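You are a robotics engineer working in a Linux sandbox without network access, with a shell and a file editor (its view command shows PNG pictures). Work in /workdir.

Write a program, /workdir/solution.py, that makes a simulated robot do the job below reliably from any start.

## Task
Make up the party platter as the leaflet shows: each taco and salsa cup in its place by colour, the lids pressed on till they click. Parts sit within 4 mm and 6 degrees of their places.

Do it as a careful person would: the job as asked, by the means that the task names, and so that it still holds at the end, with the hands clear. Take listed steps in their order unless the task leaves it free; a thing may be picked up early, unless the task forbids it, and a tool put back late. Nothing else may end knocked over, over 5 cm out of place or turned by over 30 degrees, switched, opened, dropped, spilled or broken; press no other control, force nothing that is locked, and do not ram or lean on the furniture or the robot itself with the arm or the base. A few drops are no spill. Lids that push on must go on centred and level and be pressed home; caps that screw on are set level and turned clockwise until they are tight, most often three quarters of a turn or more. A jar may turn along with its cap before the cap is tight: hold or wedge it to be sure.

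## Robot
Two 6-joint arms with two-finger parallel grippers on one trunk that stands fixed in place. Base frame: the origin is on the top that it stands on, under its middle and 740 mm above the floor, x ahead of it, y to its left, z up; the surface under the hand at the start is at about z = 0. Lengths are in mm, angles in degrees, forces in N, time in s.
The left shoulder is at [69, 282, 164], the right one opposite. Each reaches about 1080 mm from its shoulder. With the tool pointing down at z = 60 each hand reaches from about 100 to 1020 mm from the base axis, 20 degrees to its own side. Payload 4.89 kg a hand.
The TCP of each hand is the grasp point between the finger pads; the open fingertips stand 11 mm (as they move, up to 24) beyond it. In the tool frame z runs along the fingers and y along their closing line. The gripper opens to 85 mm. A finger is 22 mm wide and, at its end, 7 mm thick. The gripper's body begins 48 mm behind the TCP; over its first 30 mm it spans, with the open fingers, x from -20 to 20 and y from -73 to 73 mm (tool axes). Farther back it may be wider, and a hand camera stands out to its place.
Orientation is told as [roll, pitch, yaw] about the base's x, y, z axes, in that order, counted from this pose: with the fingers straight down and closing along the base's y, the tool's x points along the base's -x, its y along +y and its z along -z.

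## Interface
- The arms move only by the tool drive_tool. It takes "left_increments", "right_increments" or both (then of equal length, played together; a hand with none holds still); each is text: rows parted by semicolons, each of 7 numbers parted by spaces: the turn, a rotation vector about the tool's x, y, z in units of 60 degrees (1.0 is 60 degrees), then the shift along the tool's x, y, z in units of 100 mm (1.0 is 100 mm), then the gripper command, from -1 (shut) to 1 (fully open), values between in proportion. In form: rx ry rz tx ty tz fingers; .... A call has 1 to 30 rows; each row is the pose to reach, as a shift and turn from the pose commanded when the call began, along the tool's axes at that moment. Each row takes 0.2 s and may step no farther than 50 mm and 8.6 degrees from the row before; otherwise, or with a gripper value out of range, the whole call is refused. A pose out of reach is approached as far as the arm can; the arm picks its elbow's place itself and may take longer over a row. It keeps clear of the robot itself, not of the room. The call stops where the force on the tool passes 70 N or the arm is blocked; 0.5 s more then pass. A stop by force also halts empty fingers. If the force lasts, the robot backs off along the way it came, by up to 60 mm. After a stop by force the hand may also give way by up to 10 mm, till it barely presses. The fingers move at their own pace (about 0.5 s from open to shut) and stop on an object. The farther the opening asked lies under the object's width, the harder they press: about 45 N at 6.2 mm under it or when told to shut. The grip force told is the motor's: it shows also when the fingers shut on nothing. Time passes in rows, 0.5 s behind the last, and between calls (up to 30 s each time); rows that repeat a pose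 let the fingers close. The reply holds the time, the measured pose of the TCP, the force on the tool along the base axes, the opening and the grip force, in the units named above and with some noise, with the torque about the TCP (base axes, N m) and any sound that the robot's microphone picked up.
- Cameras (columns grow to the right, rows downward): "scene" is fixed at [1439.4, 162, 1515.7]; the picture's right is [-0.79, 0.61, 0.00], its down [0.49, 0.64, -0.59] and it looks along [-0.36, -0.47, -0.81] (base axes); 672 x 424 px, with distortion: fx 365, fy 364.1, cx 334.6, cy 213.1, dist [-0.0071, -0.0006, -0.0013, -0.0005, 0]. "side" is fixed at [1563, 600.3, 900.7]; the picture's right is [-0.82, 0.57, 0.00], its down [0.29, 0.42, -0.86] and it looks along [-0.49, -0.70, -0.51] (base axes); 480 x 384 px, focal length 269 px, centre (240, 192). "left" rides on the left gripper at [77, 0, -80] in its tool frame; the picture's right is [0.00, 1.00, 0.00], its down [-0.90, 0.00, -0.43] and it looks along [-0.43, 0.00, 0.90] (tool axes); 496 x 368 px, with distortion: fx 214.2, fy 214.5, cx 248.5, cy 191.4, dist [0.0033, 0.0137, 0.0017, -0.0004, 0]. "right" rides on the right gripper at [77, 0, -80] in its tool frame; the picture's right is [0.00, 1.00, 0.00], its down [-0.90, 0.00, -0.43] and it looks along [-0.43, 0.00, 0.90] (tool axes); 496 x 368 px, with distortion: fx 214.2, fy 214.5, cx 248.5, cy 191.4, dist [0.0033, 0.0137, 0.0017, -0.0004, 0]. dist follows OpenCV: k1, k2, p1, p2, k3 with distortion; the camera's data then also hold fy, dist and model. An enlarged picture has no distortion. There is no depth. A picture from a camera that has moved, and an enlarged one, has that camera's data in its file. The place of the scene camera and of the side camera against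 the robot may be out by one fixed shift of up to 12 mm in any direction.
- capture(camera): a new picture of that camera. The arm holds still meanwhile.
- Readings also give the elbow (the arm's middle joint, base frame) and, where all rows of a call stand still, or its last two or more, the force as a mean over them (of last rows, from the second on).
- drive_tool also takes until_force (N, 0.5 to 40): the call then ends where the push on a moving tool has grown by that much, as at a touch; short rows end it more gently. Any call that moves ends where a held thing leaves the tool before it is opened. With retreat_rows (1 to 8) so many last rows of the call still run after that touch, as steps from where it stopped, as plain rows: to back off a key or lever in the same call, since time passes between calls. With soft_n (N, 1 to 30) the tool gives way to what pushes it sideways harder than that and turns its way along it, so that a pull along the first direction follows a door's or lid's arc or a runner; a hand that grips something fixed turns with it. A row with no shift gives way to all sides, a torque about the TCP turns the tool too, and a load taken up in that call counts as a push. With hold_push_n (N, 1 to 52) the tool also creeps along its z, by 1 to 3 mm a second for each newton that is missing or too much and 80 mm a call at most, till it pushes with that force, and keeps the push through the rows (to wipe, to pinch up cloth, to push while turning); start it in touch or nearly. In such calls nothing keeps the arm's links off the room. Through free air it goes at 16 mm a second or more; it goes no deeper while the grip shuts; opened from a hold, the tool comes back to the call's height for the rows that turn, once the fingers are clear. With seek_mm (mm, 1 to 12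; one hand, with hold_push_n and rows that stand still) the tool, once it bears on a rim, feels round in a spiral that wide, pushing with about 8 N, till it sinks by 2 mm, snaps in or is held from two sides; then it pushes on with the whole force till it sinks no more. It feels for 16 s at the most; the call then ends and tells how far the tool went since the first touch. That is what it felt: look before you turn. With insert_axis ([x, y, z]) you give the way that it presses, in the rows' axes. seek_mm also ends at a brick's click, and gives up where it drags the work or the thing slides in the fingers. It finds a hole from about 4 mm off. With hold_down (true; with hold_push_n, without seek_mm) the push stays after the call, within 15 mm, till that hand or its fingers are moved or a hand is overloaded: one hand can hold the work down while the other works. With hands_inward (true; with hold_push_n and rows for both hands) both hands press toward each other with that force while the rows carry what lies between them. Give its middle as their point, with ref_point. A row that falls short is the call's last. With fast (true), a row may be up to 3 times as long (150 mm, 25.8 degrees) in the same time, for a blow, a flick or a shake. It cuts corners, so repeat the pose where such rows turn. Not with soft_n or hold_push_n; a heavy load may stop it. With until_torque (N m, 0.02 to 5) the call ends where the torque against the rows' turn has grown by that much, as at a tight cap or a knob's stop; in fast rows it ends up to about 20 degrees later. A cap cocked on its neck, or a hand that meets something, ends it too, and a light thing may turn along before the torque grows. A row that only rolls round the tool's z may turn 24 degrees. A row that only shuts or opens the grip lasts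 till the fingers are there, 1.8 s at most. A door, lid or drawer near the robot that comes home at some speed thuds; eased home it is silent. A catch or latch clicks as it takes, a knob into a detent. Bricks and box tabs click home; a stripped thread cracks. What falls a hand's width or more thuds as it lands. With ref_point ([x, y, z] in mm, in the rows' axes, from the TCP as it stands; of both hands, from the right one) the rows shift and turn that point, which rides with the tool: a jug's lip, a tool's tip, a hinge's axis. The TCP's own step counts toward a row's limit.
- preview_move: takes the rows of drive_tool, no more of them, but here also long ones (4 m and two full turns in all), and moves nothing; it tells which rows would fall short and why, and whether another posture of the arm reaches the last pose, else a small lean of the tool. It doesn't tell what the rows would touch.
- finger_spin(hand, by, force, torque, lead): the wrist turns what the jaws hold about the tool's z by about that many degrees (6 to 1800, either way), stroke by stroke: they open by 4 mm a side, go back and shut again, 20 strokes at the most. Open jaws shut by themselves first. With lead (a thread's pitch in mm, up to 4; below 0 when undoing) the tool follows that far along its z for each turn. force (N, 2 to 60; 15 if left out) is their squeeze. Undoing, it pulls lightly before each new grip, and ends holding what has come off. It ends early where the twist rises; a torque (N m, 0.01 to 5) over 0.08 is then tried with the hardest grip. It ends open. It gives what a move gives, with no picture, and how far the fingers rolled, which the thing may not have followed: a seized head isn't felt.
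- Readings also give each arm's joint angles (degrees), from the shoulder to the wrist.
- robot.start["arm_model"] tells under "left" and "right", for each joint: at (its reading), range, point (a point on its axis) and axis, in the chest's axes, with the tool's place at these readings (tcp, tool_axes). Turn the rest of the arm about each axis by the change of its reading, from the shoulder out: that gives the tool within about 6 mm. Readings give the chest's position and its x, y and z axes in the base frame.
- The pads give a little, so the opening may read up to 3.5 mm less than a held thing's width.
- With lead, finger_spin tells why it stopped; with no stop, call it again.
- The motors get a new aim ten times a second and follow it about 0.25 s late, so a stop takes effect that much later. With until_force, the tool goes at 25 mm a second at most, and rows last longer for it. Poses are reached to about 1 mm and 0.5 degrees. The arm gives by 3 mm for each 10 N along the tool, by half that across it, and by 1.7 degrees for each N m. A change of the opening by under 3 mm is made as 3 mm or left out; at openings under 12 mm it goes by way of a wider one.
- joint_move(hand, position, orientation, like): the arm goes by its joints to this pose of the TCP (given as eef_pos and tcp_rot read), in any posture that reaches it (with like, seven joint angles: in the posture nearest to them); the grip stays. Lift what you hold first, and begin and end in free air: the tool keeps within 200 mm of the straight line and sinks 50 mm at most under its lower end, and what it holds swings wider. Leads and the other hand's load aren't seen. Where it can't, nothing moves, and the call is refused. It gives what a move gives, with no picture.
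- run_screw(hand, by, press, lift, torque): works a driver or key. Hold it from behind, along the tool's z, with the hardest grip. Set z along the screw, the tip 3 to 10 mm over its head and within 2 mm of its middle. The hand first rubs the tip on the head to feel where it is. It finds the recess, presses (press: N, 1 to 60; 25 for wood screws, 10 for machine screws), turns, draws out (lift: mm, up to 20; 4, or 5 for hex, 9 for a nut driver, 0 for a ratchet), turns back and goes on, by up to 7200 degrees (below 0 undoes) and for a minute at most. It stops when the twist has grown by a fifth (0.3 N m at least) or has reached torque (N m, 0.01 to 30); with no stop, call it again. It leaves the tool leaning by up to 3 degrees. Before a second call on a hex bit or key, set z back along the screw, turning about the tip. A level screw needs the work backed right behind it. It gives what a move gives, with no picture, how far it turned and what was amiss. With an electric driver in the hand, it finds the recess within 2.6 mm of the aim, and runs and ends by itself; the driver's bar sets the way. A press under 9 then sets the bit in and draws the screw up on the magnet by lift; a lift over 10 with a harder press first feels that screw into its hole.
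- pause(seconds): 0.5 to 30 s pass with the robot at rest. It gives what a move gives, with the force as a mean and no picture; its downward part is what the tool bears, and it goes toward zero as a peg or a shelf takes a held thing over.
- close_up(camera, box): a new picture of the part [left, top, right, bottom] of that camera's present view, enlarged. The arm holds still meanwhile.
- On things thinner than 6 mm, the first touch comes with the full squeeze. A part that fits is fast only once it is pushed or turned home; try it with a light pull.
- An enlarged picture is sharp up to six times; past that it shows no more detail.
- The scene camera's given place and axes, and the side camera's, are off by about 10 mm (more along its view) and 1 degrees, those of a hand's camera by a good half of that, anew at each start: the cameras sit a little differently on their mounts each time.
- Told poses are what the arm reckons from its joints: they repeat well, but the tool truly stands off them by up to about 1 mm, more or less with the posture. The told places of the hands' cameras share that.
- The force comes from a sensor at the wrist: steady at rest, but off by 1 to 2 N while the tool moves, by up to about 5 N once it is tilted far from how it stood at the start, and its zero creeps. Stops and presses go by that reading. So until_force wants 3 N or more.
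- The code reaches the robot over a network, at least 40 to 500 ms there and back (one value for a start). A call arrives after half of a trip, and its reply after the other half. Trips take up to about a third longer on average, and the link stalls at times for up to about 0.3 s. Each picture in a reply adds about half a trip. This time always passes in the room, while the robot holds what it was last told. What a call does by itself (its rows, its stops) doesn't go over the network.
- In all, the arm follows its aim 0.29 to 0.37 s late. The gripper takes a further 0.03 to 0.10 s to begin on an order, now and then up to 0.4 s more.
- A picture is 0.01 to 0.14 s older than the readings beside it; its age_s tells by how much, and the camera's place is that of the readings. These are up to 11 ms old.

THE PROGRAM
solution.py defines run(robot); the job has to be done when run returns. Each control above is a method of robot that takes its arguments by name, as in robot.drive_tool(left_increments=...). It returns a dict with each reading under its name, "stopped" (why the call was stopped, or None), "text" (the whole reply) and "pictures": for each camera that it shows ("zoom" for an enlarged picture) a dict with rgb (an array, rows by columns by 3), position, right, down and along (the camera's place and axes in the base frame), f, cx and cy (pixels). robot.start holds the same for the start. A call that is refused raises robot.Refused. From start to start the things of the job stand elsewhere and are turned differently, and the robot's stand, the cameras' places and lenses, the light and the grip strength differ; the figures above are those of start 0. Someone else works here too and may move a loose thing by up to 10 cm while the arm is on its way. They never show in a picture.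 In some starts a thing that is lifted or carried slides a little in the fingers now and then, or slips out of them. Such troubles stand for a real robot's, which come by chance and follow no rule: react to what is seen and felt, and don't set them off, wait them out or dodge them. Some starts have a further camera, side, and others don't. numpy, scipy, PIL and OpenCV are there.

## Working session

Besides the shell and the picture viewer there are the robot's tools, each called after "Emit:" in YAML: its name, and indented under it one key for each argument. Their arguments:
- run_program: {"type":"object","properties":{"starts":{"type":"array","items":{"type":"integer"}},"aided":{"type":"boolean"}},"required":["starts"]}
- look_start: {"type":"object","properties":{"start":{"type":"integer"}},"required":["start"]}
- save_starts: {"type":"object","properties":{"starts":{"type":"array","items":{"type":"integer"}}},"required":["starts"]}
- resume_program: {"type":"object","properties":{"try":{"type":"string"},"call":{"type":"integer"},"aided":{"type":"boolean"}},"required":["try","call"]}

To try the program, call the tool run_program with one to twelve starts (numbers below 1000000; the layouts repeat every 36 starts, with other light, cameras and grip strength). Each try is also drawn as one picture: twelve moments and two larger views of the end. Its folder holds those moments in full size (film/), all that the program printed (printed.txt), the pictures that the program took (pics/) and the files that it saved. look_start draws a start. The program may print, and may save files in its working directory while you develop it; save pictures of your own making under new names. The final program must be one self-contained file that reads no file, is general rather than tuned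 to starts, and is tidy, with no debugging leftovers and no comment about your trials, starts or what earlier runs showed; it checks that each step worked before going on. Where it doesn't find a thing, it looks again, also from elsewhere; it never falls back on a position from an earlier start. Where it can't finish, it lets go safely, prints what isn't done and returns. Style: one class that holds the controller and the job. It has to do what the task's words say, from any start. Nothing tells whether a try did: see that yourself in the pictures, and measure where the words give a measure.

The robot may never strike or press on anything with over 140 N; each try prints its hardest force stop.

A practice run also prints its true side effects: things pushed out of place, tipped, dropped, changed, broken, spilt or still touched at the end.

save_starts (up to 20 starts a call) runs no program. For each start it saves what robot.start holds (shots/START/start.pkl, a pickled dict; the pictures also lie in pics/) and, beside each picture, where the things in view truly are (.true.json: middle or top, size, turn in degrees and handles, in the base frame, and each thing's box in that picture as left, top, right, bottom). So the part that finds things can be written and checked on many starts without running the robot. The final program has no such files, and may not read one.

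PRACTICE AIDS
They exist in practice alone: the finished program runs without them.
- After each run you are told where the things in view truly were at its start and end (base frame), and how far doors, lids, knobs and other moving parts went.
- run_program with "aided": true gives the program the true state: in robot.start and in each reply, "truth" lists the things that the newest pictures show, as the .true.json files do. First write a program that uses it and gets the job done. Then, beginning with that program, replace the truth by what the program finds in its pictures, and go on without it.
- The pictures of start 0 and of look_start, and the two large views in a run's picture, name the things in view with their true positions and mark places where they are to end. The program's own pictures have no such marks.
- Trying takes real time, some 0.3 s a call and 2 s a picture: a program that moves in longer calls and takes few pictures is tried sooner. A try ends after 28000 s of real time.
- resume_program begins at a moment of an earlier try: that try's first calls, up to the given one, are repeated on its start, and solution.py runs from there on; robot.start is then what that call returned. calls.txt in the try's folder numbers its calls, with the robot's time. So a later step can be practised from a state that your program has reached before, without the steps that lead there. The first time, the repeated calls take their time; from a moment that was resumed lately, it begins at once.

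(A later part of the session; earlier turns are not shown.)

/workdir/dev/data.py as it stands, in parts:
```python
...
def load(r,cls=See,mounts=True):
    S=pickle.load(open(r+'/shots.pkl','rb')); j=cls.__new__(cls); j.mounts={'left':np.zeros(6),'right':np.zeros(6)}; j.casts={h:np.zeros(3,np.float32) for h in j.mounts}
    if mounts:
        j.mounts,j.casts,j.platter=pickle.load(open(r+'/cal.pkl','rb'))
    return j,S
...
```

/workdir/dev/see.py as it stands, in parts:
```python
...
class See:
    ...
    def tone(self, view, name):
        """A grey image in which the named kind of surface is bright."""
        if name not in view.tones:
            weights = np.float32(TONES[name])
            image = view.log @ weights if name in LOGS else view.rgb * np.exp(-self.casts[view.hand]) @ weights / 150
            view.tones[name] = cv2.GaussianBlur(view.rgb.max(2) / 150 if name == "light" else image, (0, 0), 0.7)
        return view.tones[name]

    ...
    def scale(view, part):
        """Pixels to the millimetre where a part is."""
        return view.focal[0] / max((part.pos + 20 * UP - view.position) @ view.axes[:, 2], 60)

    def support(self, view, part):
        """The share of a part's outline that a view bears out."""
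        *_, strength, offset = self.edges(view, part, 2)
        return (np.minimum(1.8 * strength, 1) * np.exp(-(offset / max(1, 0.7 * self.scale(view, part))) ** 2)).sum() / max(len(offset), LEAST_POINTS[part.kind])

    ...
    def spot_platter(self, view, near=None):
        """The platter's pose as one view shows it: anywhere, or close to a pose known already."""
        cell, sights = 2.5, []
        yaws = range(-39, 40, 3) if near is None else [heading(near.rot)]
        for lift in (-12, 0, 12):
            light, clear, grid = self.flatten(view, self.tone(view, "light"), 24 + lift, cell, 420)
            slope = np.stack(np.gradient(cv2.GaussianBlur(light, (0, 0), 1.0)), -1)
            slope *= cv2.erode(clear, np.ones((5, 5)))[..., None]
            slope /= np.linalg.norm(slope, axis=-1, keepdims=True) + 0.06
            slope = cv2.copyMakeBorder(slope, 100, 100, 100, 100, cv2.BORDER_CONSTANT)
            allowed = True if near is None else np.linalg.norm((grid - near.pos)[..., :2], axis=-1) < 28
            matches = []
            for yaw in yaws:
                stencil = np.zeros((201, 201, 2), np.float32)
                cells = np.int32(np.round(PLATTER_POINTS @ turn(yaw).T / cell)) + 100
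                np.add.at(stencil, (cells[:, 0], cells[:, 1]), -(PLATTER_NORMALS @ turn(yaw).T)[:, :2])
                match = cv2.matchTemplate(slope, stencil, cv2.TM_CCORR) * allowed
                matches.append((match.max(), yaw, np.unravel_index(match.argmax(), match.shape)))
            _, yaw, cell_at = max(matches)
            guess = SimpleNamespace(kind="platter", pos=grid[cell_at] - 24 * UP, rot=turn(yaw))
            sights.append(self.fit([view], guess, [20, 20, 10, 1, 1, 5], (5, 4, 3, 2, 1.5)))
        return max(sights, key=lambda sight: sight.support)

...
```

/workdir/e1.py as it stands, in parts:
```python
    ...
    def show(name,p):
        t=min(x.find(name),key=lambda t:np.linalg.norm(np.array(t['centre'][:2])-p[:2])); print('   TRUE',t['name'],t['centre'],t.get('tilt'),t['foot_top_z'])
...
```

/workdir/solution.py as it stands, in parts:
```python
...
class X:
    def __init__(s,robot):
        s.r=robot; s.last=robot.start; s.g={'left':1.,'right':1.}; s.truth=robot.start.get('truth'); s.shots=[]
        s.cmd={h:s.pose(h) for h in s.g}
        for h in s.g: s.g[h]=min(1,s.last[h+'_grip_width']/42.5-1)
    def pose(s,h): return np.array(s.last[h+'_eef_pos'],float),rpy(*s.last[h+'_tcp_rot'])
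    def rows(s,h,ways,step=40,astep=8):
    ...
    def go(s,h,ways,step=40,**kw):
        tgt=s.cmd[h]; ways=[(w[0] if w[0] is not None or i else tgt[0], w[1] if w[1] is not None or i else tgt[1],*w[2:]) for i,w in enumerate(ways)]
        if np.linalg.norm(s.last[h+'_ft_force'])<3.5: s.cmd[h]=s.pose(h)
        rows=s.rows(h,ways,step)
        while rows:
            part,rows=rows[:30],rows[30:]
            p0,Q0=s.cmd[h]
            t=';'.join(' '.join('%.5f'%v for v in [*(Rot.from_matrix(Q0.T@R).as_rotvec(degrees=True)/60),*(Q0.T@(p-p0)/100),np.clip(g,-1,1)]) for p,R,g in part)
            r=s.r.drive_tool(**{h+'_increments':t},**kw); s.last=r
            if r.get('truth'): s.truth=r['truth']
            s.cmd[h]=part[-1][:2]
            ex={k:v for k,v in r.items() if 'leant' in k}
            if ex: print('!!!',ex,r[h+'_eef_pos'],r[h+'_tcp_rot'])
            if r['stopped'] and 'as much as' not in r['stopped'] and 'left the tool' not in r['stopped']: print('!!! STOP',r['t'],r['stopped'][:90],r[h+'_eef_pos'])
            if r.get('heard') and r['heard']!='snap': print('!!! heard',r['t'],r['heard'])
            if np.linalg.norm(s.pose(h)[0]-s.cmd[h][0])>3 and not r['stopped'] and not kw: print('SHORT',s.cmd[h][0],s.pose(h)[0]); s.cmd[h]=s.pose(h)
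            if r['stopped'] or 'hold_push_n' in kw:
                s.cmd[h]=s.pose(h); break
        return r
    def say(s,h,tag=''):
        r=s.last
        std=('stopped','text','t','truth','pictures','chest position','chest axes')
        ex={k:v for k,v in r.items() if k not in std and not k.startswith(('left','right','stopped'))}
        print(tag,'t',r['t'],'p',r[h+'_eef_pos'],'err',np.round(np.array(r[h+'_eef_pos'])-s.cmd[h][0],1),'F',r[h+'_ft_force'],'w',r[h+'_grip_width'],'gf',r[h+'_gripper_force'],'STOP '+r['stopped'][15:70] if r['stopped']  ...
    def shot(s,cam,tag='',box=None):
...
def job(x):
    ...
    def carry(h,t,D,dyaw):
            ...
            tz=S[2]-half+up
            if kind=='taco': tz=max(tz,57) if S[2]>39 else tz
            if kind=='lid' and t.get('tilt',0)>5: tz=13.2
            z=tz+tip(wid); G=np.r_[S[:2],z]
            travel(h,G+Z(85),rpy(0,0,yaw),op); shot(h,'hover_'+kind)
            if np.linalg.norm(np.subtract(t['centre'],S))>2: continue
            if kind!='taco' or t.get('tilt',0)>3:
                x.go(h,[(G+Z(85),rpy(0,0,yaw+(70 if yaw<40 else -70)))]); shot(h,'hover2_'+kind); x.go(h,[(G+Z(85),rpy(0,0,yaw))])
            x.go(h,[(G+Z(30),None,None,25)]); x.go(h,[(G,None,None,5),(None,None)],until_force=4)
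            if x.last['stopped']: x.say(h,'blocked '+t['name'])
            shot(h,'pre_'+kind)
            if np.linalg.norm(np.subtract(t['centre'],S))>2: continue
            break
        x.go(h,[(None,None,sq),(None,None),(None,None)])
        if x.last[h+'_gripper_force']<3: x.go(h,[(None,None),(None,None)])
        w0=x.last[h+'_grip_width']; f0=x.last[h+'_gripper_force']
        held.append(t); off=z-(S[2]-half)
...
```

```bash
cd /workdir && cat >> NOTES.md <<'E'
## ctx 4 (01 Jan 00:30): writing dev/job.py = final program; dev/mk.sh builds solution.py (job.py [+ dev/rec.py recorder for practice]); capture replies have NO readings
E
cat > dev/job.py <<'E'
"""Makes up the party platter: six tacos, three salsa cups and their lids.

Both hand cameras are calibrated on the platter, whose labels tell the colour of each place. Parts are
found by fitting their outlines to the pictures. The right hand places everything; a part that it can't
take from straight above is first set down where it can.

Lengths are in mm and angles in degrees. A part's pose is that of the middle of its foot.
"""
from types import SimpleNamespace

import cv2
import numpy as np
from scipy.optimize import linear_sum_assignment
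from scipy.spatial.transform import Rotation

UP = np.array([0.0, 0.0, 1.0])
DOWN = np.diag([-1.0, 1.0, -1.0])


def turn(yaw=0.0, pitch=0.0, roll=0.0):
    return Rotation.from_euler("xyz", [roll, pitch, yaw], degrees=True).as_matrix()


def spin(vector):
    return cv2.Rodrigues(np.radians(np.asarray(vector, float)))[0]


def heading(rot):
    return np.degrees(np.arctan2(rot[1, 0], rot[0, 0]))


def tilt(rot):
    return np.degrees(np.arccos(np.clip(rot[2, 2], -1, 1)))


def wrap(angle):
    return (angle + 180) % 360 - 180


def unit(vectors):
    return vectors / (np.linalg.norm(vectors, axis=-1, keepdims=True) + 1e-9)


def apart(one, other):
    return np.linalg.norm((one - other)[..., :2], axis=-1)


def circle(radius, z, count=48):
    angle = np.linspace(0, 2 * np.pi, count, endpoint=False)
    return np.c_[radius * np.cos(angle), radius * np.sin(angle), np.full(count, z)]


def thing(kind, colour, pos, rot=np.eye(3)):
    return SimpleNamespace(kind=kind, colour=colour, pos=pos, rot=rot, support=0.0, views=[], place=None)


def moved(part, **changes):
    return SimpleNamespace(**{**vars(part), **changes})


def spot(frame, points):
    """Points given in the frame of a thing, in the base frame."""
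    return frame.pos + np.asarray(points, float) @ frame.rot.T


def block(x, y, half_x, half_y, top, floor=-np.inf, radius=0):
    """An obstacle with rounded corners; floor is the height at which a part rests on or in it."""
    return SimpleNamespace(middle=(x, y), half=(half_x, half_y), top=top, floor=floor, radius=radius)


def way(start, end, count):
    """Tool poses in even steps, turning so that the wrist never passes through a yaw of 180 degrees."""
    first, last = (Rotation.from_matrix(rot @ DOWN).as_euler("xyz", degrees=True)[::-1] for _, rot in (start, end))
    count = max(count, 1, int(np.ceil(np.abs(last - first).sum() / 7.5)))
    return [(start[0] + share * (end[0] - start[0]), turn(*(first + share * (last - first))) @ DOWN)
            for share in np.arange(1, count + 1) / count]


def fingertip(opening):
    """How far the fingertips stand beyond the TCP."""
    return np.sqrt(57.15 ** 2 - (opening / 2 - 5) ** 2) - 32.6


def hand_points(opening, tip):
    """Points on the outside of the fingers, the gripper and the camera, in the tool frame."""
    gap = opening / 2
    profile = ((11, gap, tip), (11, gap + 7, tip), (12, gap + 12, tip - 20), (20, gap + 30, tip - 45),
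               (20, 73, -48), (38, 38, -78), (45, 45, -150))
    body = [(share * x, side * y, z) for x, y, z in profile for share in (-1, -0.5, 0, 0.5, 1) for side in (-1, 1)]
    return np.array(body + [(x, y, z) for x, z in ((60, -62), (97, -72)) for y in (-22, 0, 22)])


def platter_edges():
    """Points on the edges of the platter's labels, rings and rim, and their normals towards the darker side."""
    points, normals = [], []

    def rectangle(x, y, z, half_x, half_y, along, across, sign):
        for side in (-1, 1):
            points.extend([x + side * half_x, y + share * half_y, z] for share in along)
            points.extend([x + share * half_x, y + side * half_y, z] for share in across)
            normals.extend([[side * sign, 0, 0]] * len(along) + [[0, side * sign, 0]] * len(across))

    for y in SLOT_YS:
        rectangle(21, y, TRAY_Z, 9, 26, np.linspace(-0.8, 0.8, 7), (-0.5, 0, 0.5), 1)
    for y in RING_YS:
        rectangle(102, y, TRAY_Z, 6.5, 25, np.linspace(-0.8, 0.8, 7), (-0.5, 0, 0.5), 1)
        for radius, sign in ((27.7, 1), (23.7, -1)):
            points.extend(circle(radius, 32, 24) + [RING_X, y, 0])
            normals.extend(sign * circle(1, 0, 24))
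    rectangle(0, 0, RIM_Z, 115, 190, np.linspace(-0.95, 0.95, 28), np.linspace(-0.95, 0.95, 20), -1)
    return np.array(points), np.array(normals, float)


def taco_rim():
    """The rim of a shell, which is a disc folded along x."""
    angle = np.radians(np.linspace(0, 180, 49))
    arc = 65.3 * np.sin(angle)
    bend = np.minimum(arc / 9.5, 1.35)
    half_width = 9.7 * np.sin(bend) + (arc - 9.5 * bend) * 0.218
    z = 9.7 * (1 - np.cos(bend)) + (arc - 9.5 * bend) * 0.95
    return np.concatenate([np.c_[65.8 * np.cos(angle), side * half_width, z] for side in (-1, 1)])


# The platter and the station round it, from the platter's middle; heights are from the table.
BOARD_Z, TRAY_Z, RIM_Z = 12.0, 18.4, 23.7
SLOT_X, SLOT_YS, SLOT_Z = -43.0, (-150, -90, -30, 30, 90, 150), 21.0
RING_X, RING_YS, RING_Z = 64.0, (-100, 0, 100), 19.0
LID_Z = 48.0
PLATTER_POINTS, PLATTER_NORMALS = platter_edges()
PLATTER_BLOCKS = ([block(0, 0, 115, 190, TRAY_Z, TRAY_Z), block(SLOT_X, 0, 50, 182, 61.5, SLOT_Z)]
                  + [block(side * 113, 0, 2, 190, RIM_Z) for side in (-1, 1)]
                  + [block(0, side * 188, 115, 2, RIM_Z) for side in (-1, 1)]
                  + [block(RING_X, y, 0, 0, 32, RING_Z, 28) for y in RING_YS])
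STATION_BLOCKS = ([block(-60, 0, 270, 390, BOARD_Z, BOARD_Z)]
                  + [block(-25, side * 305, 92, 50, 55.5, 14) for side in (-1, 1)]
                  + [block(-138 - 15.3 * step, 0, 8, 210, 38.5 + 26.5 * step) for step in range(10)])
LEAFLET_TOP = [(-283.5, y, 277) for y in range(-210, 211, 10)]
RAIL_SLOTS = [(x, side * 305, 14) for x in (-85, -25, 35) for side in (-1, 1)]
BOARD_SPOTS = [(x, y, BOARD_Z) for x in (155, 172) for y in range(-300, 301, 20)]

# Tool poses over the station as x, y, z, yaw and pitch.
CALIBRATION_POSES = [(0, 0, 210, 0, 0), (60, -60, 150, -90, 0), (60, 0, 170, 0, 25), (60, 40, 150, 90, 0), (40, 0, 170, 160, 0)]
SURVEY_POSES = {"right": [(-50, -290, 220, 90, 0), (-60, -320, 240, 0, 0), (110, -260, 240, 0, 15), (80, 30, 240, 0, 10), (-25, 280, 220, 90, 0)],
                "left": [(120, 320, 240, 0, 10), (60, 490, 240, 0, 10)]}
# The same in the base frame.
PLATTER_LOOKOUTS = [(540, -100, 300, 0, 0), (540, -300, 300, 0, 0), (540, 60, 300, 0, 0), (480, -100, 260, 45, 0)]
LEFT_CALIBRATION_POSES = [(600, 130, 170, -90, 0), (560, 120, 190, -90, -15), (600, 110, 200, 0, 10), (620, 130, 170, -150, 0)]
PARKING_POSES = {"left": (560, 480, 260, 0, 0), "right": (540, -280, 240, 0, 0)}

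# For each kind of part: its contours with the tone that is bright inside and their number of samples, the points
# of its body, its opening of the fingers before, in and for the grip, and where along its height the pads bear.
DICE = np.r_[circle(3.25, 0, 12), circle(2.4, 2.2, 8), circle(2.4, -2.2, 8)]
TOMATOES = [(-30, -0.1, 49.8), (-10, -2.5, 52.4), (10, 5.8, 53.6), (30.4, -3.4, 48)]
KINDS = {
    "taco": SimpleNamespace(
        colours=("yellow", "purple", "red"), least_points=130, least_support=0.38,
        contours=[(taco_rim(), None, 120)] + [(DICE + middle, "tomato", 12) for middle in TOMATOES],
        body=np.array([(x, y, 0) for x in range(-66, 67, 12) for y in (-14, 14)]), block=block(0, 0, 50, 4, 62, radius=17),
        opening=52, width=40, squeeze=35, bearing=52, bite=8, leans=(0,)),
    "cup": SimpleNamespace(
        colours=("red", "green", "white"), least_points=100, least_support=0.4,
        contours=[(circle(23.3, 27.3), None, 64), (circle(26.4, 32.5), "rim", 64)],
        body=np.r_[circle(19, 0, 12), circle(26.4, 33, 12)], block=block(0, 0, 0, 0, 33, LID_Z - RING_Z, 26.5),
        opening=66, width=52, squeeze=47, bearing=31, bite=9, leans=range(-90, 91, 15)),
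    "lid": SimpleNamespace(
        colours=(None,), least_points=52, least_support=0.45,
        contours=[(np.r_[circle(27.8, 1.7), circle(28.8, 9.9)], "clear", 64)],
        body=circle(29, 0, 12), block=block(0, 0, 0, 0, 12, radius=29),
        opening=70, width=58, squeeze=54, bearing=6, bite=4.5, leans=(0,)),
}

# Tones: the weights of red, green and blue, whether they apply to logarithms, and the contrast of a fair edge.
TONES = {"light": (None, False, 0.1), "yellow": ((0.5, 0, -0.5), False, 0.04), "purple": ((0.5, -1, 0.5), True, 0.025),
         "red": ((1, -1, 0), False, 0.06), "green": ((0, 1, -1), True, 0.06), "white": ((0.4, 0.2, 0.4), False, 0.04),
         "tomato": ((1, -1.3, 0.3), False, 0.06), "rim": ((0.3, 0, 0.7), False, 0.04), "clear": ((0.5, 0, 0.5), False, 0.015)}
HUES = {"red": -12, "yellow": -76, "green": -108, "purple": 57}

ATTEMPTS = 10
HOVER, LOW = 85, 28
ARM_ROOM = 62


class Setback(Exception):
    """A step that didn't work."""


class PlatterJob:
    def __init__(self, robot):
        self.robot = robot
        self.poses, self.widths, self.openings, self.lenses = {}, {}, {}, {}
        self.clicked = False
        self.note(robot.start)
        for hand in ("left", "right"):
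            picture, (pos, rot) = robot.start["pictures"][hand], self.poses[hand]
            self.lenses[hand] = (picture["position"] - pos) @ rot
            self.openings[hand] = 85
        self.mounts = {hand: np.zeros(6) for hand in self.poses}
        self.casts = {hand: np.zeros(3, np.float32) for hand in self.poses}
        self.platter = self.station = self.working = self.load = None
        self.parts, self.places = [], []
        self.surveys = 0

    # Moving

    def note(self, reading):
        self.reading = reading
        self.clicked |= "snap" in str(reading.get("heard"))
        for hand in ("left", "right"):
            self.poses[hand] = np.array(reading[hand + "_eef_pos"], float), turn(*reading[hand + "_tcp_rot"][::-1]) @ DOWN
            self.widths[hand] = reading[hand + "_grip_width"]

    def drive(self, hand, stops, step=20.0, **options):
        """Moves a hand through some poses, sideways at twice the step; tells whether it stopped at a touch."""
        rows = [self.poses[hand]]
        for stop in stops:
            rows += way(rows[-1], stop, int(np.ceil(np.linalg.norm((stop[0] - rows[-1][0]) * [0.5, 0.5, 1]) / step)))
        for first in range(1, len(rows), 30):
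            base, axes = self.poses[hand]
            text = ";".join(" ".join(f"{value:.5f}" for value in (
                *Rotation.from_matrix(axes.T @ rot).as_rotvec(degrees=True) / 60, *(pos - base) @ axes / 100,
                self.openings[hand] / 42.5 - 1)) for pos, rot in rows[first:first + 30])
            self.note(self.robot.drive_tool(**{hand + "_increments": text}, **options))
            stopped = self.reading["stopped"]
            if self.load and ("left the tool" in str(stopped) or not self.gripping(hand)):
                raise Setback("it slipped out of the fingers")
            if stopped and "until_force" not in options:
                raise Setback(stopped)
            if stopped:
                return True
        return False

    def lift(self, hand, by, step=20.0, **options):
        pos, rot = self.poses[hand]
        return self.drive(hand, [(pos + by * UP, rot)], step, **options)

    def gripping(self, hand):
        return self.reading[hand + "_gripper_force"] > 1.5 and self.widths[hand] > self.openings[hand] + 0.5

    def set_fingers(self, hand, opening):
        """Opens or shuts the fingers and waits till they are there or bear on something."""
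        self.openings[hand] = opening
        for _ in range(3):
            self.drive(hand, [self.poses[hand]] * 3)
            if abs(self.widths[hand] - opening) < 1.5 or self.gripping(hand):
                return

    def travel(self, hand, pose):
        """Takes a hand and its load to a pose by way of a height that clears what lies between."""
        if self.working not in (None, hand):
            self.park(self.working)
        self.working = hand
        start, points, height = self.poses[hand], hand_points(self.widths[hand], fingertip(self.widths[hand])), 140
        if self.load:
            body = spot(self.load.grip, KINDS[self.load.kind].body)
            points, height = np.r_[points, body], 56 + body[:, 2].max()
        if self.platter:
            swept = np.concatenate([pos * [1, 1, 0] + points @ rot.T for pos, rot in [start] + way(start, pose, 40)])
            height = max(height, self.overlap(swept, 10, self.load) + 9)
        raised = [(np.r_[pos[:2], max(pos[2], height)], rot) for pos, rot in (start, pose)]
        self.drive(hand, raised + [pose])
        if np.linalg.norm(self.poses[hand][0] - pose[0]) > 2:
            self.drive(hand, [pose])
        if np.linalg.norm(self.poses[hand][0] - pose[0]) > 6:
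            raise Setback("the arm fell short")

    def park(self, hand):
        self.working = None
        self.travel(hand, self.tool_pose(None, *PARKING_POSES[hand]))
        self.working = None

    @staticmethod
    def tool_pose(frame, x, y, z, yaw, pitch):
        pos, rot = np.array([x, y, z], float), turn(yaw, pitch) @ DOWN
        return (spot(frame, pos), frame.rot @ rot) if frame else (pos, rot)

    # Room to move

    def blocks(self, skip):
        yield from ((self.station, item) for item in STATION_BLOCKS)
        yield from ((self.platter, item) for item in PLATTER_BLOCKS)
        yield from ((part, KINDS[part.kind].block) for part in self.parts if part is not skip)

    def skyline(self, points, margin, skip, level="top"):
        """The height of the tallest thing within margin of each point."""
        height = np.zeros(points.shape[:-1])
        for frame, item in self.blocks(skip):
            local = ((points - frame.pos) @ turn(heading(frame.rot)))[..., :2]
            gap = np.linalg.norm(np.maximum(np.abs(local - item.middle) - item.half, 0), axis=-1)
            height = np.where(gap <= item.radius + margin, np.maximum(height, frame.pos[2] + getattr(item, level)), height)
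        return height

    def overlap(self, points, margin, skip):
        """How far a set of points must rise to be above everything within margin of them."""
        return (self.skyline(points, margin, skip) - points[..., 2]).max(-1)

    def strain(self, hand, pos, rot):
        """A cost for holding the tool in a pose: infinite out of range, high where the upper arm nears the leaflet."""
        side = 1 if hand == "left" else -1
        base = np.array([60, 420 * side, 164])
        wrist = pos - 242 * rot[:, 2] - base
        swing = np.arctan2(wrist[1], wrist[0]) + side * np.arcsin(133.7 / max(np.hypot(*wrist[:2]), 134))
        ahead, across = turn(np.degrees(swing)).T[:2]
        link = unit(np.cross(rot[:, 2], across))
        out, up = (wrist - 100 * link) @ ahead, (wrist - 100 * link)[2]
        span = np.hypot(out, up)
        if not 200 < span < 800 or side * np.degrees(swing) < (-22 if hand == "left" else -60):
            return np.inf
        if link @ -rot[:, 0] < np.cos(np.radians(171)) or abs(heading(rot @ DOWN)) > 172:
            return np.inf
        slope = np.arctan2(up, out) + np.arccos((425 ** 2 + span ** 2 - 392 ** 2) / (2 * 425 * span))
        edge = spot(self.station, LEAFLET_TOP) - (base - side * 138 * across)
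        room = np.linalg.norm(np.cross(edge, np.cos(slope) * ahead + np.sin(slope) * UP), axis=1).min()
        return 4 * max(ARM_ROOM - room, 0) + 30 * max(ARM_ROOM - 8 - room, 0)

    def crowding(self, poses, part):
        """For tool poses at a part: how far each must rise to clear what is there, and a cost for being near it."""
        kind = KINDS[part.kind]
        points = hand_points(kind.opening, fingertip(kind.width))
        points = np.stack([pos + points @ rot.T for pos, rot in poses])
        rise, near = (np.maximum(self.overlap(points, margin, part) + 1.4, 0) for margin in (2.5, 8))
        return rise, 6 * rise + 40 * np.maximum(rise - 4, 0) + np.minimum(near, 12)

    def plan_grip(self, part, steady=None):
        """The best hand, tool pose and lean against the part; steady is a plan to keep to if it still serves."""
        kind = KINDS[part.kind]
        plans = []
        for yaw in (0, 180) if part.kind == "taco" else range(0, 360, 15):
            for lean in kind.leans:
                rot = part.rot @ turn(yaw, lean) @ DOWN
                slant = tilt(rot @ DOWN)
                if slant > 46 or abs(rot[2, 1]) > 0.45:
                    continue
                pos = spot(part, kind.bearing * UP) + (kind.bite - fingertip(kind.width)) * rot[:, 2]
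                cost = 0.4 * abs(lean) + 0.2 * slant + 15 * (lean != 0) + 2 * max(-25 - lean, 0) + 40 * abs(rot[2, 1])
                cost += 0.04 * abs(yaw if part.kind == "taco" else heading(rot @ DOWN))
                plans.append(SimpleNamespace(pos=pos, rot=rot, yaw=yaw, lean=lean, cost=cost))
        if not plans:
            raise Setback("it lies so that it can't be gripped")
        choices = []
        for plan, rise, cost in zip(plans, *self.crowding([(plan.pos, plan.rot) for plan in plans], part)):
            for hand in ("right", "left"):
                strain = max(self.strain(hand, plan.pos + lift * UP, plan.rot) for lift in (0, HOVER))
                kept = steady and steady.hand == hand and np.trace(steady.rot.T @ plan.rot) > 2.985
                choices.append(moved(plan, hand=hand, pos=plan.pos + rise * UP,
                                     cost=plan.cost + cost + strain + 45 * (hand == "left") - 12 * bool(kept)))
        best = min(choices, key=lambda plan: plan.cost)
        if best.cost > 400:
            raise Setback("neither hand can get at it")
        return best

    def plan_rest(self, part, plan, place):
        """Where a held part can be set down for the right hand to take it, and the tool's turn for that."""
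        kind, choices = KINDS[part.kind], []
        for pos in spot(self.station, RAIL_SLOTS if part.kind == "taco" else BOARD_SPOTS):
            nearest = min([apart(pos, other.pos) for other in self.parts if other is not part] + [110])
            blocked = nearest < 45 if part.kind == "taco" else self.overlap(pos + kind.body, 10, part) > 1
            cost = 0.05 * apart(pos, place.pos) + 0.4 * (110 - nearest) + 400 * blocked
            cost += 3 * self.strain("right", pos + (kind.bearing + 15) * UP, DOWN)
            yaws = (-90, 90) if part.kind == "taco" else range(-150, 151, 30)
            rots = [self.station.rot @ turn(yaw, np.clip(plan.lean, -25, 50)) @ DOWN for yaw in yaws]
            poses = [(self.pose_for(part, pos, rot), rot) for rot in rots]
            for (at, rot), crowding in zip(poses, self.crowding(poses, part)[1]):
                strain = max(self.strain(plan.hand, at + lift * UP, rot) for lift in (0, HOVER))
                choices.append((cost + crowding + strain + 0.02 * abs(heading(rot @ DOWN) - heading(plan.rot @ DOWN)), pos, rot))
        return min(choices, key=lambda choice: choice[0])[1:]

    @staticmethod
    def pose_for(part, pos, rot):
        """Where the TCP is when a held part stands at pos with the tool turned by rot."""
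        body = spot(part.grip, KINDS[part.kind].body) @ rot.T
        foot = rot @ part.grip.pos
        return pos - np.r_[foot[:2], foot[2] if tilt(rot @ part.grip.rot) < 10 else body[:, 2].min()]

    # Pictures

    def look(self, hand):
        return self.make_view(hand, self.robot.capture(camera=hand)["pictures"][hand])

    def looks(self, hand, frame, poses):
        """Views from those of some poses that the hand can take."""
        views = []
        for pose in (self.tool_pose(frame, *pose) for pose in poses):
            if not self.station or self.strain(hand, *pose) < 25:
                self.travel(hand, pose)
                views.append(self.look(hand))
        return views

    def make_view(self, hand, picture):
        """A picture with its camera's data and a mask of what the fingers leave clear."""
        rgb, rot = picture["rgb"].astype(np.float32), self.poses[hand][1]
        axes = np.stack([picture["right"], picture["down"], picture["along"]], 1)
        view = SimpleNamespace(
            hand=hand, rgb=rgb, log=np.log(rgb + 10) - self.casts[hand], tones={}, clear=np.zeros(rgb.shape[:2], np.uint8),
            position=np.array(picture["position"], float), axes=Rotation.from_matrix(axes).as_matrix(),
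            focal=np.array([picture["f"], picture.get("fy", picture["f"])]), centre=np.array([picture["cx"], picture["cy"]]),
            dist=np.array(picture.get("dist", np.zeros(5)), float))
        self.poses[hand] = view.position - rot @ self.lenses[hand], rot
        view.clear[3:-3, 3:-3] = 1
        gap, tip = self.widths[hand] / 2, fingertip(self.widths[hand])
        profile = ((12, gap - 1.5, tip + 1.5), (12, gap + 9, tip + 1.5), (12, gap - 1.5, tip - 40),
                   (20, gap + 34, tip - 45), (20, 75, -50), (20, gap - 1.5, -50))
        for side in (-1, 1):
            corners = np.array([(end * x, side * y, z) for end in (-1, 1) for x, y, z in profile])
            pixels = self.project(view, self.poses[hand][0] + corners @ rot.T)
            cv2.fillConvexPoly(view.clear, cv2.convexHull(np.int32(pixels)), 0)
        return view

    def camera(self, view, nudge=0):
        """The camera's place and axes, corrected for how it sits on its mount."""
        mount = self.mounts[view.hand] + nudge
        return view.position + view.axes @ mount[:3], view.axes @ spin(mount[3:])

    def project(self, view, points, nudge=0):
        position, axes = self.camera(view, nudge)
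        seen = (points - position) @ axes
        flat = seen[..., :2] / np.maximum(seen[..., 2:], 1)
        x, y = flat[..., 0], flat[..., 1]
        k1, k2, p1, p2, k3 = view.dist
        r2 = np.minimum(x * x + y * y, 3)
        scale = 1 + r2 * (k1 + r2 * (k2 + r2 * k3))
        cross = np.clip(2 * x * y, -3, 3)
        bent = np.stack([x * scale + p1 * cross + p2 * (r2 + 2 * np.minimum(x * x, 3)),
                         y * scale + p2 * cross + p1 * (r2 + 2 * np.minimum(y * y, 3))], -1)
        return np.clip(view.centre + view.focal * bent, -5000, 5000)

    @staticmethod
    def scale(view, part):
        """Pixels to the millimetre where a part is."""
        return view.focal[0] / max((part.pos + 20 * UP - view.position) @ view.axes[:, 2], 60)

    @staticmethod
    def sample(image, pixels, how=cv2.INTER_LINEAR):
        grid = np.atleast_2d(pixels[..., 0]).astype(np.float32), np.atleast_2d(pixels[..., 1]).astype(np.float32)
        return cv2.remap(image, *grid, how).reshape(pixels.shape[:-1] + image.shape[2:])

    def in_clear(self, view, pixels):
        return self.sample(view.clear, pixels, cv2.INTER_NEAREST) > 0

    def flatten(self, view, image, z, cell, half=330):
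        """An image laid on the level plane at height z, what is clear of it, and the plane's points."""
        position, axes = self.camera(view)
        middle = position + axes[:, 2] * min((z - position[2]) / min(axes[2, 2], -0.3), 400)
        half = np.clip(1.5 * (position[2] - z), 80, half)
        steps = np.arange(-half, half, cell)
        grid = np.stack(np.meshgrid(middle[0] + steps, middle[1] + steps, [z], indexing="ij"), -1)[:, :, 0]
        pixels = self.project(view, grid)
        return self.sample(image, pixels), cv2.erode(np.uint8(self.in_clear(view, pixels)), np.ones((5, 5))), grid

    def tone(self, view, name):
        """A grey image in which the named kind of surface is bright."""
        if name not in view.tones:
            weights, logarithmic, _ = TONES[name]
            colours = view.log if logarithmic else view.rgb * np.exp(-self.casts[view.hand]) / 150
            image = colours @ np.float32(weights) if weights else view.rgb.max(2) / 150
            view.tones[name] = cv2.GaussianBlur(image, (0, 0), 0.7)
        return view.tones[name]

    def tint(self, view, pixels):
        """The middle tint (red and blue against green) at some pixels; None if they are hidden."""
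        values = self.sample(view.log, pixels)[self.in_clear(view, pixels)]
        return np.median(values[:, ::2] - values[:, 1:2], 0) if len(values) >= min(len(pixels) / 2, 40) else None

    # Fitting outlines to pictures

    def outlines(self, view, part):
        """For each contour of a part: its points, their pixels, their normals there and its tone."""
        if part.kind == "platter":
            points, normals = spot(part, PLATTER_POINTS), PLATTER_NORMALS @ part.rot.T
            keep = (((self.camera(view)[0] - points) * normals).sum(1) > 0) | (PLATTER_POINTS[:, 2] != RIM_Z)
            pixels = self.project(view, points)
            across = unit((self.project(view, points + np.cross(UP, normals)) - pixels)[:, ::-1] * [1, -1])
            across *= np.sign(((self.project(view, points + normals) - pixels) * across).sum(1))[:, None]
            yield PLATTER_POINTS[keep], pixels[keep], across[keep], "light"
            return
        for shape, tone, count in KINDS[part.kind].contours:
            pixels = self.project(view, spot(part, shape))
            hull = cv2.convexHull(np.float32(pixels), returnPoints=False)[:, 0]
            hull = np.r_[hull, hull[0]]
            length = np.r_[0, np.cumsum(np.linalg.norm(np.diff(pixels[hull], axis=0), axis=1))]
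            marks = np.linspace(0, length[-1], count, endpoint=False)
            points = np.stack([np.interp(marks, length, shape[hull, axis]) for axis in range(3)], 1)
            pixels = self.project(view, spot(part, points))
            along = np.roll(pixels, -1, 0) - np.roll(pixels, 1, 0)
            yield points, pixels, unit(along[:, ::-1] * [1, -1]), tone or part.colour

    def edges(self, view, part, reach):
        """A part's points in view, the edge found beside each one, its normal, its strength and its distance."""
        found = []
        reach = max(1.5, reach * self.scale(view, part))
        for points, pixels, normals, tone in self.outlines(view, part):
            steps = np.arange(-reach - 0.75, reach + 0.76, 0.25)
            line, along = pixels[:, None] + steps[:, None] * normals[:, None], normals[:, None, ::-1] * [1, -1]
            left, centre, right = self.sample(self.tone(view, tone), np.concatenate([line - along, line, line + along]),
                                              cv2.INTER_CUBIC).reshape(3, *line.shape[:2])
            values = (left + centre + right) / 3
            drop, steps = values[:, :-4] - values[:, 4:], steps[3:-3]
            straight = np.exp(-((left - right)[:, 3:-3] / (0.9 * np.abs(drop[:, 1:-1]) + 1e-6)) ** 2)
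            if tone == "clear":
                drop = np.maximum(drop, -0.5 * drop)
            before, middle, after = drop[:, :-2], drop[:, 1:-1], drop[:, 2:]
            peak = (middle > before) & (middle >= after) & (middle > 0)
            strength = peak * straight * np.abs(middle) / (np.abs(middle) + TONES[tone][2])
            best = (strength * np.exp(-0.5 * (steps / reach) ** 2)).argmax(1)
            pick = np.arange(len(best)), best
            bend = np.minimum(before[pick] + after[pick] - 2 * middle[pick], -1e-6)
            offset = steps[best] + np.clip((before[pick] - after[pick]) / bend, -1, 1) / 8
            keep = self.in_clear(view, pixels)
            found.append([item[keep] for item in (points, pixels + offset[:, None] * normals, normals, strength[pick], offset)])
        return [np.concatenate(items) for items in zip(*found)]

    def support(self, view, part):
        """The share of a part's outline that a view bears out."""
        *_, strength, offset = self.edges(view, part, 2)
        borne = np.minimum(1.8 * strength, 1) * np.exp(-(offset / max(1, 0.7 * self.scale(view, part))) ** 2)
        return borne.sum() / max(len(offset), 150 if part.kind == "platter" else KINDS[part.kind].least_points)

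    def fit(self, views, part, give, reaches=(4, 3, 2, 1.5, 1), mount_give=(0,) * 6, seen=None):
        """A copy of a part, moved until its outline lies on the edges in the views.

        give is how far it may be expected to shift along and turn about its own axes; with mount_give the
        camera's mount is corrected too. seen holds edges to begin with, if they have been found already.
        """
        start, give = part, np.r_[give, mount_give].astype(float)
        free, change, applied = np.flatnonzero(give), np.zeros(12), np.zeros(6)

        def changed(change):
            return moved(start, pos=spot(start, change[:3]), rot=start.rot @ spin(change[3:6]))

        def misses(change):
            trial = changed(change)
            return np.concatenate([((self.project(view, spot(trial, points), change[6:] - applied) - found) * normals).sum(1)
                                   for view, (points, found, normals, _, _) in zip(views, edges)])

        for reach in reaches:
            edges, seen = seen or [self.edges(view, part, reach) for view in views], None
            strength = np.concatenate([edge[3] for edge in edges])
            miss, prior = misses(change), give[free] ** -2
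            slope = np.stack([misses(change + 0.05 * np.eye(12)[index]) - miss for index in free], 1) / 0.05
            for _ in range(4):
                weight = strength ** 2 / (1 + (miss / (0.15 + 0.25 * reach * max(1, self.scale(views[-1], part)))) ** 2)
                step = np.linalg.solve(slope.T @ (weight[:, None] * slope) + np.diag(prior),
                                       slope.T @ (weight * miss) + prior * change[free])
                change[free] -= step
                miss = miss - slope @ step
            part = changed(change)
            self.mounts[views[0].hand] += change[6:] - applied
            applied = change[6:].copy()
        return moved(part, support=np.mean(sorted(self.support(view, part) for view in views)[-2:]))

    def slide(self, view, part, radius):
        """A copy of a part, shifted sideways to where its outline meets the most edges."""
        steps = np.linspace(-radius, radius, 17)
        shifts = np.array([(x, y, 0) for x in steps for y in steps])
        score = -0.1 * np.linalg.norm(shifts, axis=1) / radius
        moves = self.project(view, part.pos + shifts) - self.project(view, part.pos)
        width = max(1.0, 0.7 * np.linalg.norm(moves[1] - moves[0]))
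        for _, pixels, normals, tone in self.outlines(view, part):
            at, image = pixels + moves[:, None], self.tone(view, tone)
            drop = self.sample(image, at - width * normals) - self.sample(image, at + width * normals)
            drop = np.maximum(drop, -0.5 * drop if tone == "clear" else 0)
            score += (drop / (drop + 3 * TONES[tone][2]) * self.in_clear(view, at)).mean(1)
        return moved(part, pos=part.pos + shifts[score.argmax()])

    # Finding the platter

    def spot_platter(self, view, near=None):
        """The platter's pose as one view shows it: anywhere, or close to a pose known already."""
        cell, sights = 2.5, []
        for lift in (-12, 0, 12):
            light, clear, grid = self.flatten(view, self.tone(view, "light"), RIM_Z + lift, cell, 420)
            slope = np.stack(np.gradient(cv2.GaussianBlur(light, (0, 0), 1.0)), -1) * clear[..., None]
            slope /= np.linalg.norm(slope, axis=-1, keepdims=True) + 0.06
            slope = cv2.copyMakeBorder(slope, 100, 100, 100, 100, cv2.BORDER_CONSTANT)
            matches = []
            for yaw in [heading(near.rot)] if near else range(-39, 40, 3):
                stencil = np.zeros((201, 201, 2), np.float32)
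                cells = np.int32(np.round(PLATTER_POINTS @ turn(yaw).T / cell)) + 100
                np.add.at(stencil, (cells[:, 0], cells[:, 1]), -(PLATTER_NORMALS @ turn(yaw).T)[:, :2])
                match = cv2.matchTemplate(slope, stencil, cv2.TM_CCORR) * (apart(grid, near.pos) < 28 if near else 1)
                matches.append((match.max(), yaw, np.unravel_index(match.argmax(), match.shape)))
            _, yaw, index = max(matches)
            guess = thing("platter", None, grid[index] - RIM_Z * UP, turn(yaw))
            sights.append(self.fit([view], guess, [20, 20, 10, 1, 1, 5], (5, 4, 3, 2, 1.5)))
        return max(sights, key=lambda sight: sight.support)

    def find_platter(self):
        """The platter's rough pose, from the first lookout that shows it."""
        for lookout in PLATTER_LOOKOUTS:
            self.travel("right", self.tool_pose(None, *lookout))
            sight = self.spot_platter(self.look("right"))
            if sight.support > 0.45:
                return thing("platter", None, sight.pos * [1, 1, 0], turn(heading(sight.rot)))
        raise Setback("the platter wasn't found")

    def calibrate(self, views, give):
        """Corrects a camera's mount and white balance from its views of the platter; returns the platter's pose."""
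        sights = [self.spot_platter(view, self.platter) for view in views]
        least = 0.8 * max([sight.support for sight in sights] + [0.55])
        good = [(view, self.edges(view, sight, 1.5)) for view, sight in zip(views, sights) if sight.support >= least]
        if len(good) < 2:
            raise Setback("the platter didn't show well enough to calibrate a camera")
        shown, seen = zip(*good)
        platter = self.fit(shown, self.platter, give, (40, 3, 2, 1.5, 1.5), [8, 8, 12, 1, 1, 1], seen)
        steel = spot(platter, [(x, y, 45) for x in range(-80, 0, 10) for y in range(-160, 161, 7)])
        tints = [self.tint(view, self.project(view, steel)) for view in shown]
        cast = np.insert(np.median([tint for tint in tints if tint is not None], 0), 1, 0).astype(np.float32)
        self.casts[views[0].hand] += cast
        for view in views:
            view.log -= cast
        return platter

    def read_labels(self, views, labels, colours):
        """Shares out the colours among the labels, each given as points on it."""
        likeness = np.zeros((len(labels), len(colours)))
        for row, points in enumerate(labels):
            tints = [self.tint(view, self.project(view, spot(self.platter, points))) for view in views]
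            tint = max((tint for tint in tints if tint is not None), key=np.linalg.norm, default=np.zeros(2))
            likeness[row] = [tint @ turn(HUES[name])[:2, 0] if name in HUES else 0 for name in colours]
        return [colours[column] for column in linear_sum_assignment(likeness, maximize=True)[1]]

    def set_up(self):
        """Finds the platter, calibrates both cameras on it and lists its places in the leaflet's order."""
        self.park("left")
        self.platter = self.station = self.find_platter()
        views = self.looks("right", self.platter, CALIBRATION_POSES)
        self.platter = self.station = self.calibrate(views, [20, 20, 0, 0, 0, 5])
        self.calibrate(self.looks("left", None, LEFT_CALIBRATION_POSES), [0.5, 0.5, 0, 0, 0, 0.1])
        tacos = self.read_labels(views, [[(x, y + step, TRAY_Z) for x in (27, 28) for step in range(-20, 21, 4)] for y in SLOT_YS],
                                 KINDS["taco"].colours * 2)
        cups = self.read_labels(views, [[(x, y + end, TRAY_Z) for x in range(98, 107) for end in (-22, 22)] for y in RING_YS],
                                KINDS["cup"].colours)
        listed = ([("taco", colour, (SLOT_X, y, SLOT_Z)) for colour, y in zip(tacos, SLOT_YS)]
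                  + [("cup", colour, (RING_X, y, RING_Z)) for colour, y in zip(cups, RING_YS)]
                  + [("lid", None, (RING_X, y, LID_Z)) for y in RING_YS])
        self.places = [SimpleNamespace(kind=kind, colour=colour, offset=offset, pos=spot(self.platter, offset))
                       for kind, colour, offset in listed]

    def platter_stays(self, view):
        """Whether a view shows the platter where it was."""
        sight = self.fit([view], self.platter, [5, 5, 0, 0, 0, 1])
        return sight.support > 0.25 and apart(sight.pos, self.platter.pos) < 3

    def follow_platter(self):
        """Measures the platter afresh; its places and what is in them go with it."""
        rough = self.find_platter()
        platter = self.fit(self.looks("right", rough, CALIBRATION_POSES[:3]), rough, [10, 10, 0, 0, 0, 3])
        for item in self.places + [part for part in self.parts if part.place]:
            item.pos = spot(platter, (item.pos - self.platter.pos) @ self.platter.rot)
        for part in (part for part in self.parts if part.place):
            part.rot = platter.rot @ self.platter.rot.T @ part.rot
        self.platter = platter

    # Finding parts

    def guesses(self, view, kind, colour, foot):
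        """Rough poses of what may be such parts in a view, standing at about the height foot."""
        cell = 1.5
        if kind == "taco":
            log, clear, grid = self.flatten(view, view.log, foot + 47, cell)
            red, blue = log[..., 0] - log[..., 1], log[..., 2] - log[..., 1]
            lettuce = np.uint8((red < -0.08) & (blue < -0.42) & (blue < 1.6 * red)) * clear
            lettuce = cv2.morphologyEx(lettuce, cv2.MORPH_CLOSE, cv2.getStructuringElement(cv2.MORPH_ELLIPSE, (9, 9)))
            count, labels = cv2.connectedComponents(lettuce)
            for blob in (grid[labels == label] for label in range(1, count)):
                if len(blob) * cell ** 2 > 300:
                    axis = np.r_[np.linalg.eigh(np.cov(blob[:, :2].T))[1][:, 1], 0]
                    along = (blob - blob.mean(0)) @ axis
                    if 55 < np.ptp(along) < 150:
                        pos = blob.mean(0) + axis * (along.min() + along.max()) / 2 - 47 * UP
                        yield thing(kind, colour, pos, turn(np.degrees(np.arctan2(axis[1], axis[0]))))
            return
        tone, radius, height = (colour, 24, 28) if kind == "cup" else ("clear", 29, 6)
        image, clear, grid = self.flatten(view, self.tone(view, tone), foot + height, cell)
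        slope = np.stack(np.gradient(cv2.GaussianBlur(image, (0, 0), 0.7)), -1)
        size = np.linalg.norm(slope, axis=-1, keepdims=True)
        offsets = np.stack(np.mgrid[-24:25, -24:25], -1) * cell
        band = np.exp(-0.5 * ((np.linalg.norm(offsets, axis=-1, keepdims=True) - radius) / 2) ** 2)
        field, stencil = unit(slope), -unit(offsets)
        if kind == "lid":
            # Doubling the angles makes an edge count whichever side is the brighter.
            field, stencil = (np.stack([v[..., 0] ** 2 - v[..., 1] ** 2, 2 * v[..., 0] * v[..., 1]], -1) for v in (field, stencil))
        field *= size / (size + TONES[tone][2]) * clear[..., None]
        match = cv2.matchTemplate(np.float32(field), np.float32(stencil * band / band.sum()), cv2.TM_CCORR)
        for _ in range(8):
            row, column = np.unravel_index(match.argmax(), match.shape)
            if match[row, column] < 0.22:
                return
            yield thing(kind, colour, grid[row + 24, column + 24] - height * UP)
            cv2.circle(match, (int(column), int(row)), 20, 0, -1)

    def colour_fits(self, view, part):
        """Whether a view shows a part's own colour just inside its outline."""
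        _, pixels, normals, _ = next(self.outlines(view, part))
        tint = self.tint(view, pixels - (2.5 if part.kind == "taco" else 7) * self.scale(view, part) * normals)
        if tint is None:
            return False
        if part.colour not in HUES:
            return np.linalg.norm(tint) < 0.3
        hue = np.degrees(np.arctan2(tint[1], tint[0]))
        return abs(wrap(hue - HUES[part.colour])) < 32 and np.linalg.norm(tint) > (0.1 if part.colour == "purple" else 0.25)

    def match(self, view, guess, radius):
        """The part that a view shows within radius of a guess, or None."""
        give = [10, 10, 3, 1, 1, 10] if guess.kind == "taco" else [10, 10, 4, 4, 4, 0]
        part = self.fit([view], self.slide(view, guess, radius), give)
        return part if part.support > 0.3 and self.colour_fits(view, part) else None

    def refine(self, views, part):
        """The pose that best explains some views of a part: resting level unless they clearly show otherwise."""
        views = [view for view in views if self.in_clear(view, self.project(view, spot(part, KINDS[part.kind].body))).mean() > 0.5]
        if not views:
            return moved(part, support=0)
        floor = self.skyline(part.pos, 0, part.origin, "floor")
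        pos = part.pos + (floor - part.pos[2]) * (part.pos - views[-1].position) / (part.pos - views[-1].position)[2]
        if part.kind == "taco":
            level = max((self.fit(views, moved(part, pos=pos, rot=turn(heading(part.rot) + flip)), [10, 10, 0.7, 0, 0, 10])
                         for flip in (0, 180)), key=lambda option: option.support)
            leaning = [self.fit(views, level, [10, 10, 6, 8, 8, 10])]
        else:
            level = self.fit(views, moved(part, pos=pos, rot=np.eye(3)), [10, 10, 0.3, 0, 0, 0])
            leaning = [self.fit(views, moved(part, rot=rot), [10, 10, 6, 10, 10, 0])
                       for rot in [part.rot] + [spin(18 * axis) for axis in circle(1, 0, 4)]] if level.support < 0.8 else []
        best = max([level] + leaning, key=lambda option: option.support + 0.1 * (option is level))
        return moved(best, views=views)

    def taken(self, part, others):
        """Whether a find is really some other thing: a known part, a ring or a picture on the leaflet."""
        local = (part.pos - self.station.pos) @ self.station.rot
        rings = [place.pos for place in self.places if place.kind == "cup" and part.kind != "taco" and part.colour not in HUES]
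        return (local[0] < -125 and abs(local[1]) < 215) or any(
            apart(part.pos, pos) < 30 for pos in rings + [other.pos for other in others])

    def locate(self, view, part):
        """Brings a part's pose up to date from a close view, also if it has been moved; False if it doesn't show."""
        others = [other for other in self.parts if other is not part]
        part.origin = part
        near = self.match(view, part, 12)
        finds = [near] + [self.match(view, moved(guess, origin=part), 12) for guess in self.guesses(view, part.kind, part.colour, part.pos[2])
                          if apart(guess.pos, part.pos) < 140 and not self.taken(guess, others)]
        find = max(filter(None, finds), key=lambda find: find.support + 0.15 * (find is near), default=None)
        if find:
            find = self.refine(part.views[-1:] * bool(apart(find.pos, part.pos) < 6) + [view], find)
        if not find or find.support < KINDS[part.kind].least_support:
            return False
        part.pos, part.rot, part.support, part.views = find.pos, find.rot, find.support, find.views
        return True

    def survey(self):
        """Looks over the station with both hands, each time from other sides, and lists the loose parts."""
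        swing = (0, -45, 45, -90)[self.surveys % 4]
        self.surveys += 1
        self.parts, views = [part for part in self.parts if part.place], []
        for hand in ("left", "right"):
            views += self.looks(hand, self.station, [(x, y, z, yaw + swing, pitch) for x, y, z, yaw, pitch in SURVEY_POSES[hand]])
        for kind, model in KINDS.items():
            finds = []
            for colour in model.colours if self.missing(kind) else ():
                for view in views:
                    for guess in self.guesses(view, kind, colour, BOARD_Z + 1):
                        same = [find for find in finds if find.colour == colour and find.support > 0.6]
                        find = None if self.taken(guess, self.parts + same) else self.match(view, guess, 16 if kind == "taco" else 5)
                        if find:
                            finds.append(self.refine(views, moved(find, origin=None)))
            for find in sorted(finds, key=lambda find: -find.support):
                if find.support > model.least_support and find.colour in self.missing(kind) and not self.taken(find, self.parts):
                    self.parts.append(find)

    def missing(self, kind):
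        """The colours of the parts of a kind whose whereabouts aren't known."""
        colours = [place.colour for place in self.places if place.kind == kind]
        for part in self.parts:
            if part.kind == kind:
                colours.remove(part.colour)
        return colours

    def forget(self, part):
        self.parts = [other for other in self.parts if other is not part]

    # Handling parts

    def pick_up(self, part):
        """Comes down on a part, looking at it all the way, and grips it; returns the grip's plan."""
        kind, plan, height = KINDS[part.kind], self.plan_grip(part), HOVER
        for _ in range(12):
            hand, touched = plan.hand, False
            if height == HOVER:
                self.openings[hand] = kind.opening
                self.travel(hand, (plan.pos + HOVER * UP, plan.rot))
            elif height == LOW:
                self.drive(hand, [(np.r_[plan.pos[:2], self.poses[hand][0][2]], plan.rot), (plan.pos + LOW * UP, plan.rot)])
            else:
                self.drive(hand, [(plan.pos + LOW * UP, plan.rot)])
                touched = self.drive(hand, [(plan.pos, plan.rot)], 5, until_force=4)
            if not self.locate(self.look(hand), part) and height == HOVER:
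                self.forget(part)
                raise Setback("it isn't where it was seen")
            before, plan = plan, self.plan_grip(part, plan)
            shift, same = apart(plan.pos, before.pos), plan.hand == hand and np.trace(plan.rot.T @ before.rot) > 2.97
            if height == 0 and same and shift < 3.5 and self.poses[hand][0][2] < plan.pos[2] + 3.5:
                if touched:
                    self.lift(hand, 1.5)
                break
            height = {HOVER: LOW, LOW: 0, 0: HOVER}[height] if same and shift < 15 else HOVER
        else:
            raise Setback("the fingers didn't get round it")
        self.set_fingers(hand, kind.squeeze)
        if not self.gripping(hand) or abs(self.widths[hand] - kind.width) > 5:
            raise Setback("the fingers didn't close on it")
        pos, rot = self.poses[hand]
        part.grip = SimpleNamespace(pos=(part.pos - pos) @ rot * [1, 0, 1], rot=plan.rot.T @ part.rot)
        part.views, self.load = [], part
        return plan

    def follow_load(self, hand):
        pos, rot = self.poses[hand]
        self.load.pos, self.load.rot = pos + rot @ self.load.grip.pos, rot @ self.load.grip.rot

    def check_grip(self, view):
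        """Measures how far the load has slid in the fingers."""
        part, (pos, rot) = self.load, self.poses[view.hand]
        self.follow_load(view.hand)
        seen = self.fit([view], part, [1.2, 1.2, 2, 2, 2, 0.5], (3, 2, 1.5, 1))
        if seen.support > KINDS[part.kind].least_support:
            part.grip.pos = (seen.pos - pos) @ rot

    def set_down(self, hand, pos, rot):
        """Lowers the load to pos; tells whether it got there without being held up by something."""
        end = self.pose_for(self.load, pos, rot)
        if apart(self.poses[hand][0], end) > 8:
            self.travel(hand, (end + 16 * UP, rot))
        else:
            self.drive(hand, [(np.r_[end[:2], self.poses[hand][0][2]], rot), (end + 16 * UP, rot)], 15)
        self.drive(hand, [(end - 3 * UP, rot)], 2.5, until_force=3)
        return self.poses[hand][0][2] < end[2] + 7

    def put_in(self, place, yaw):
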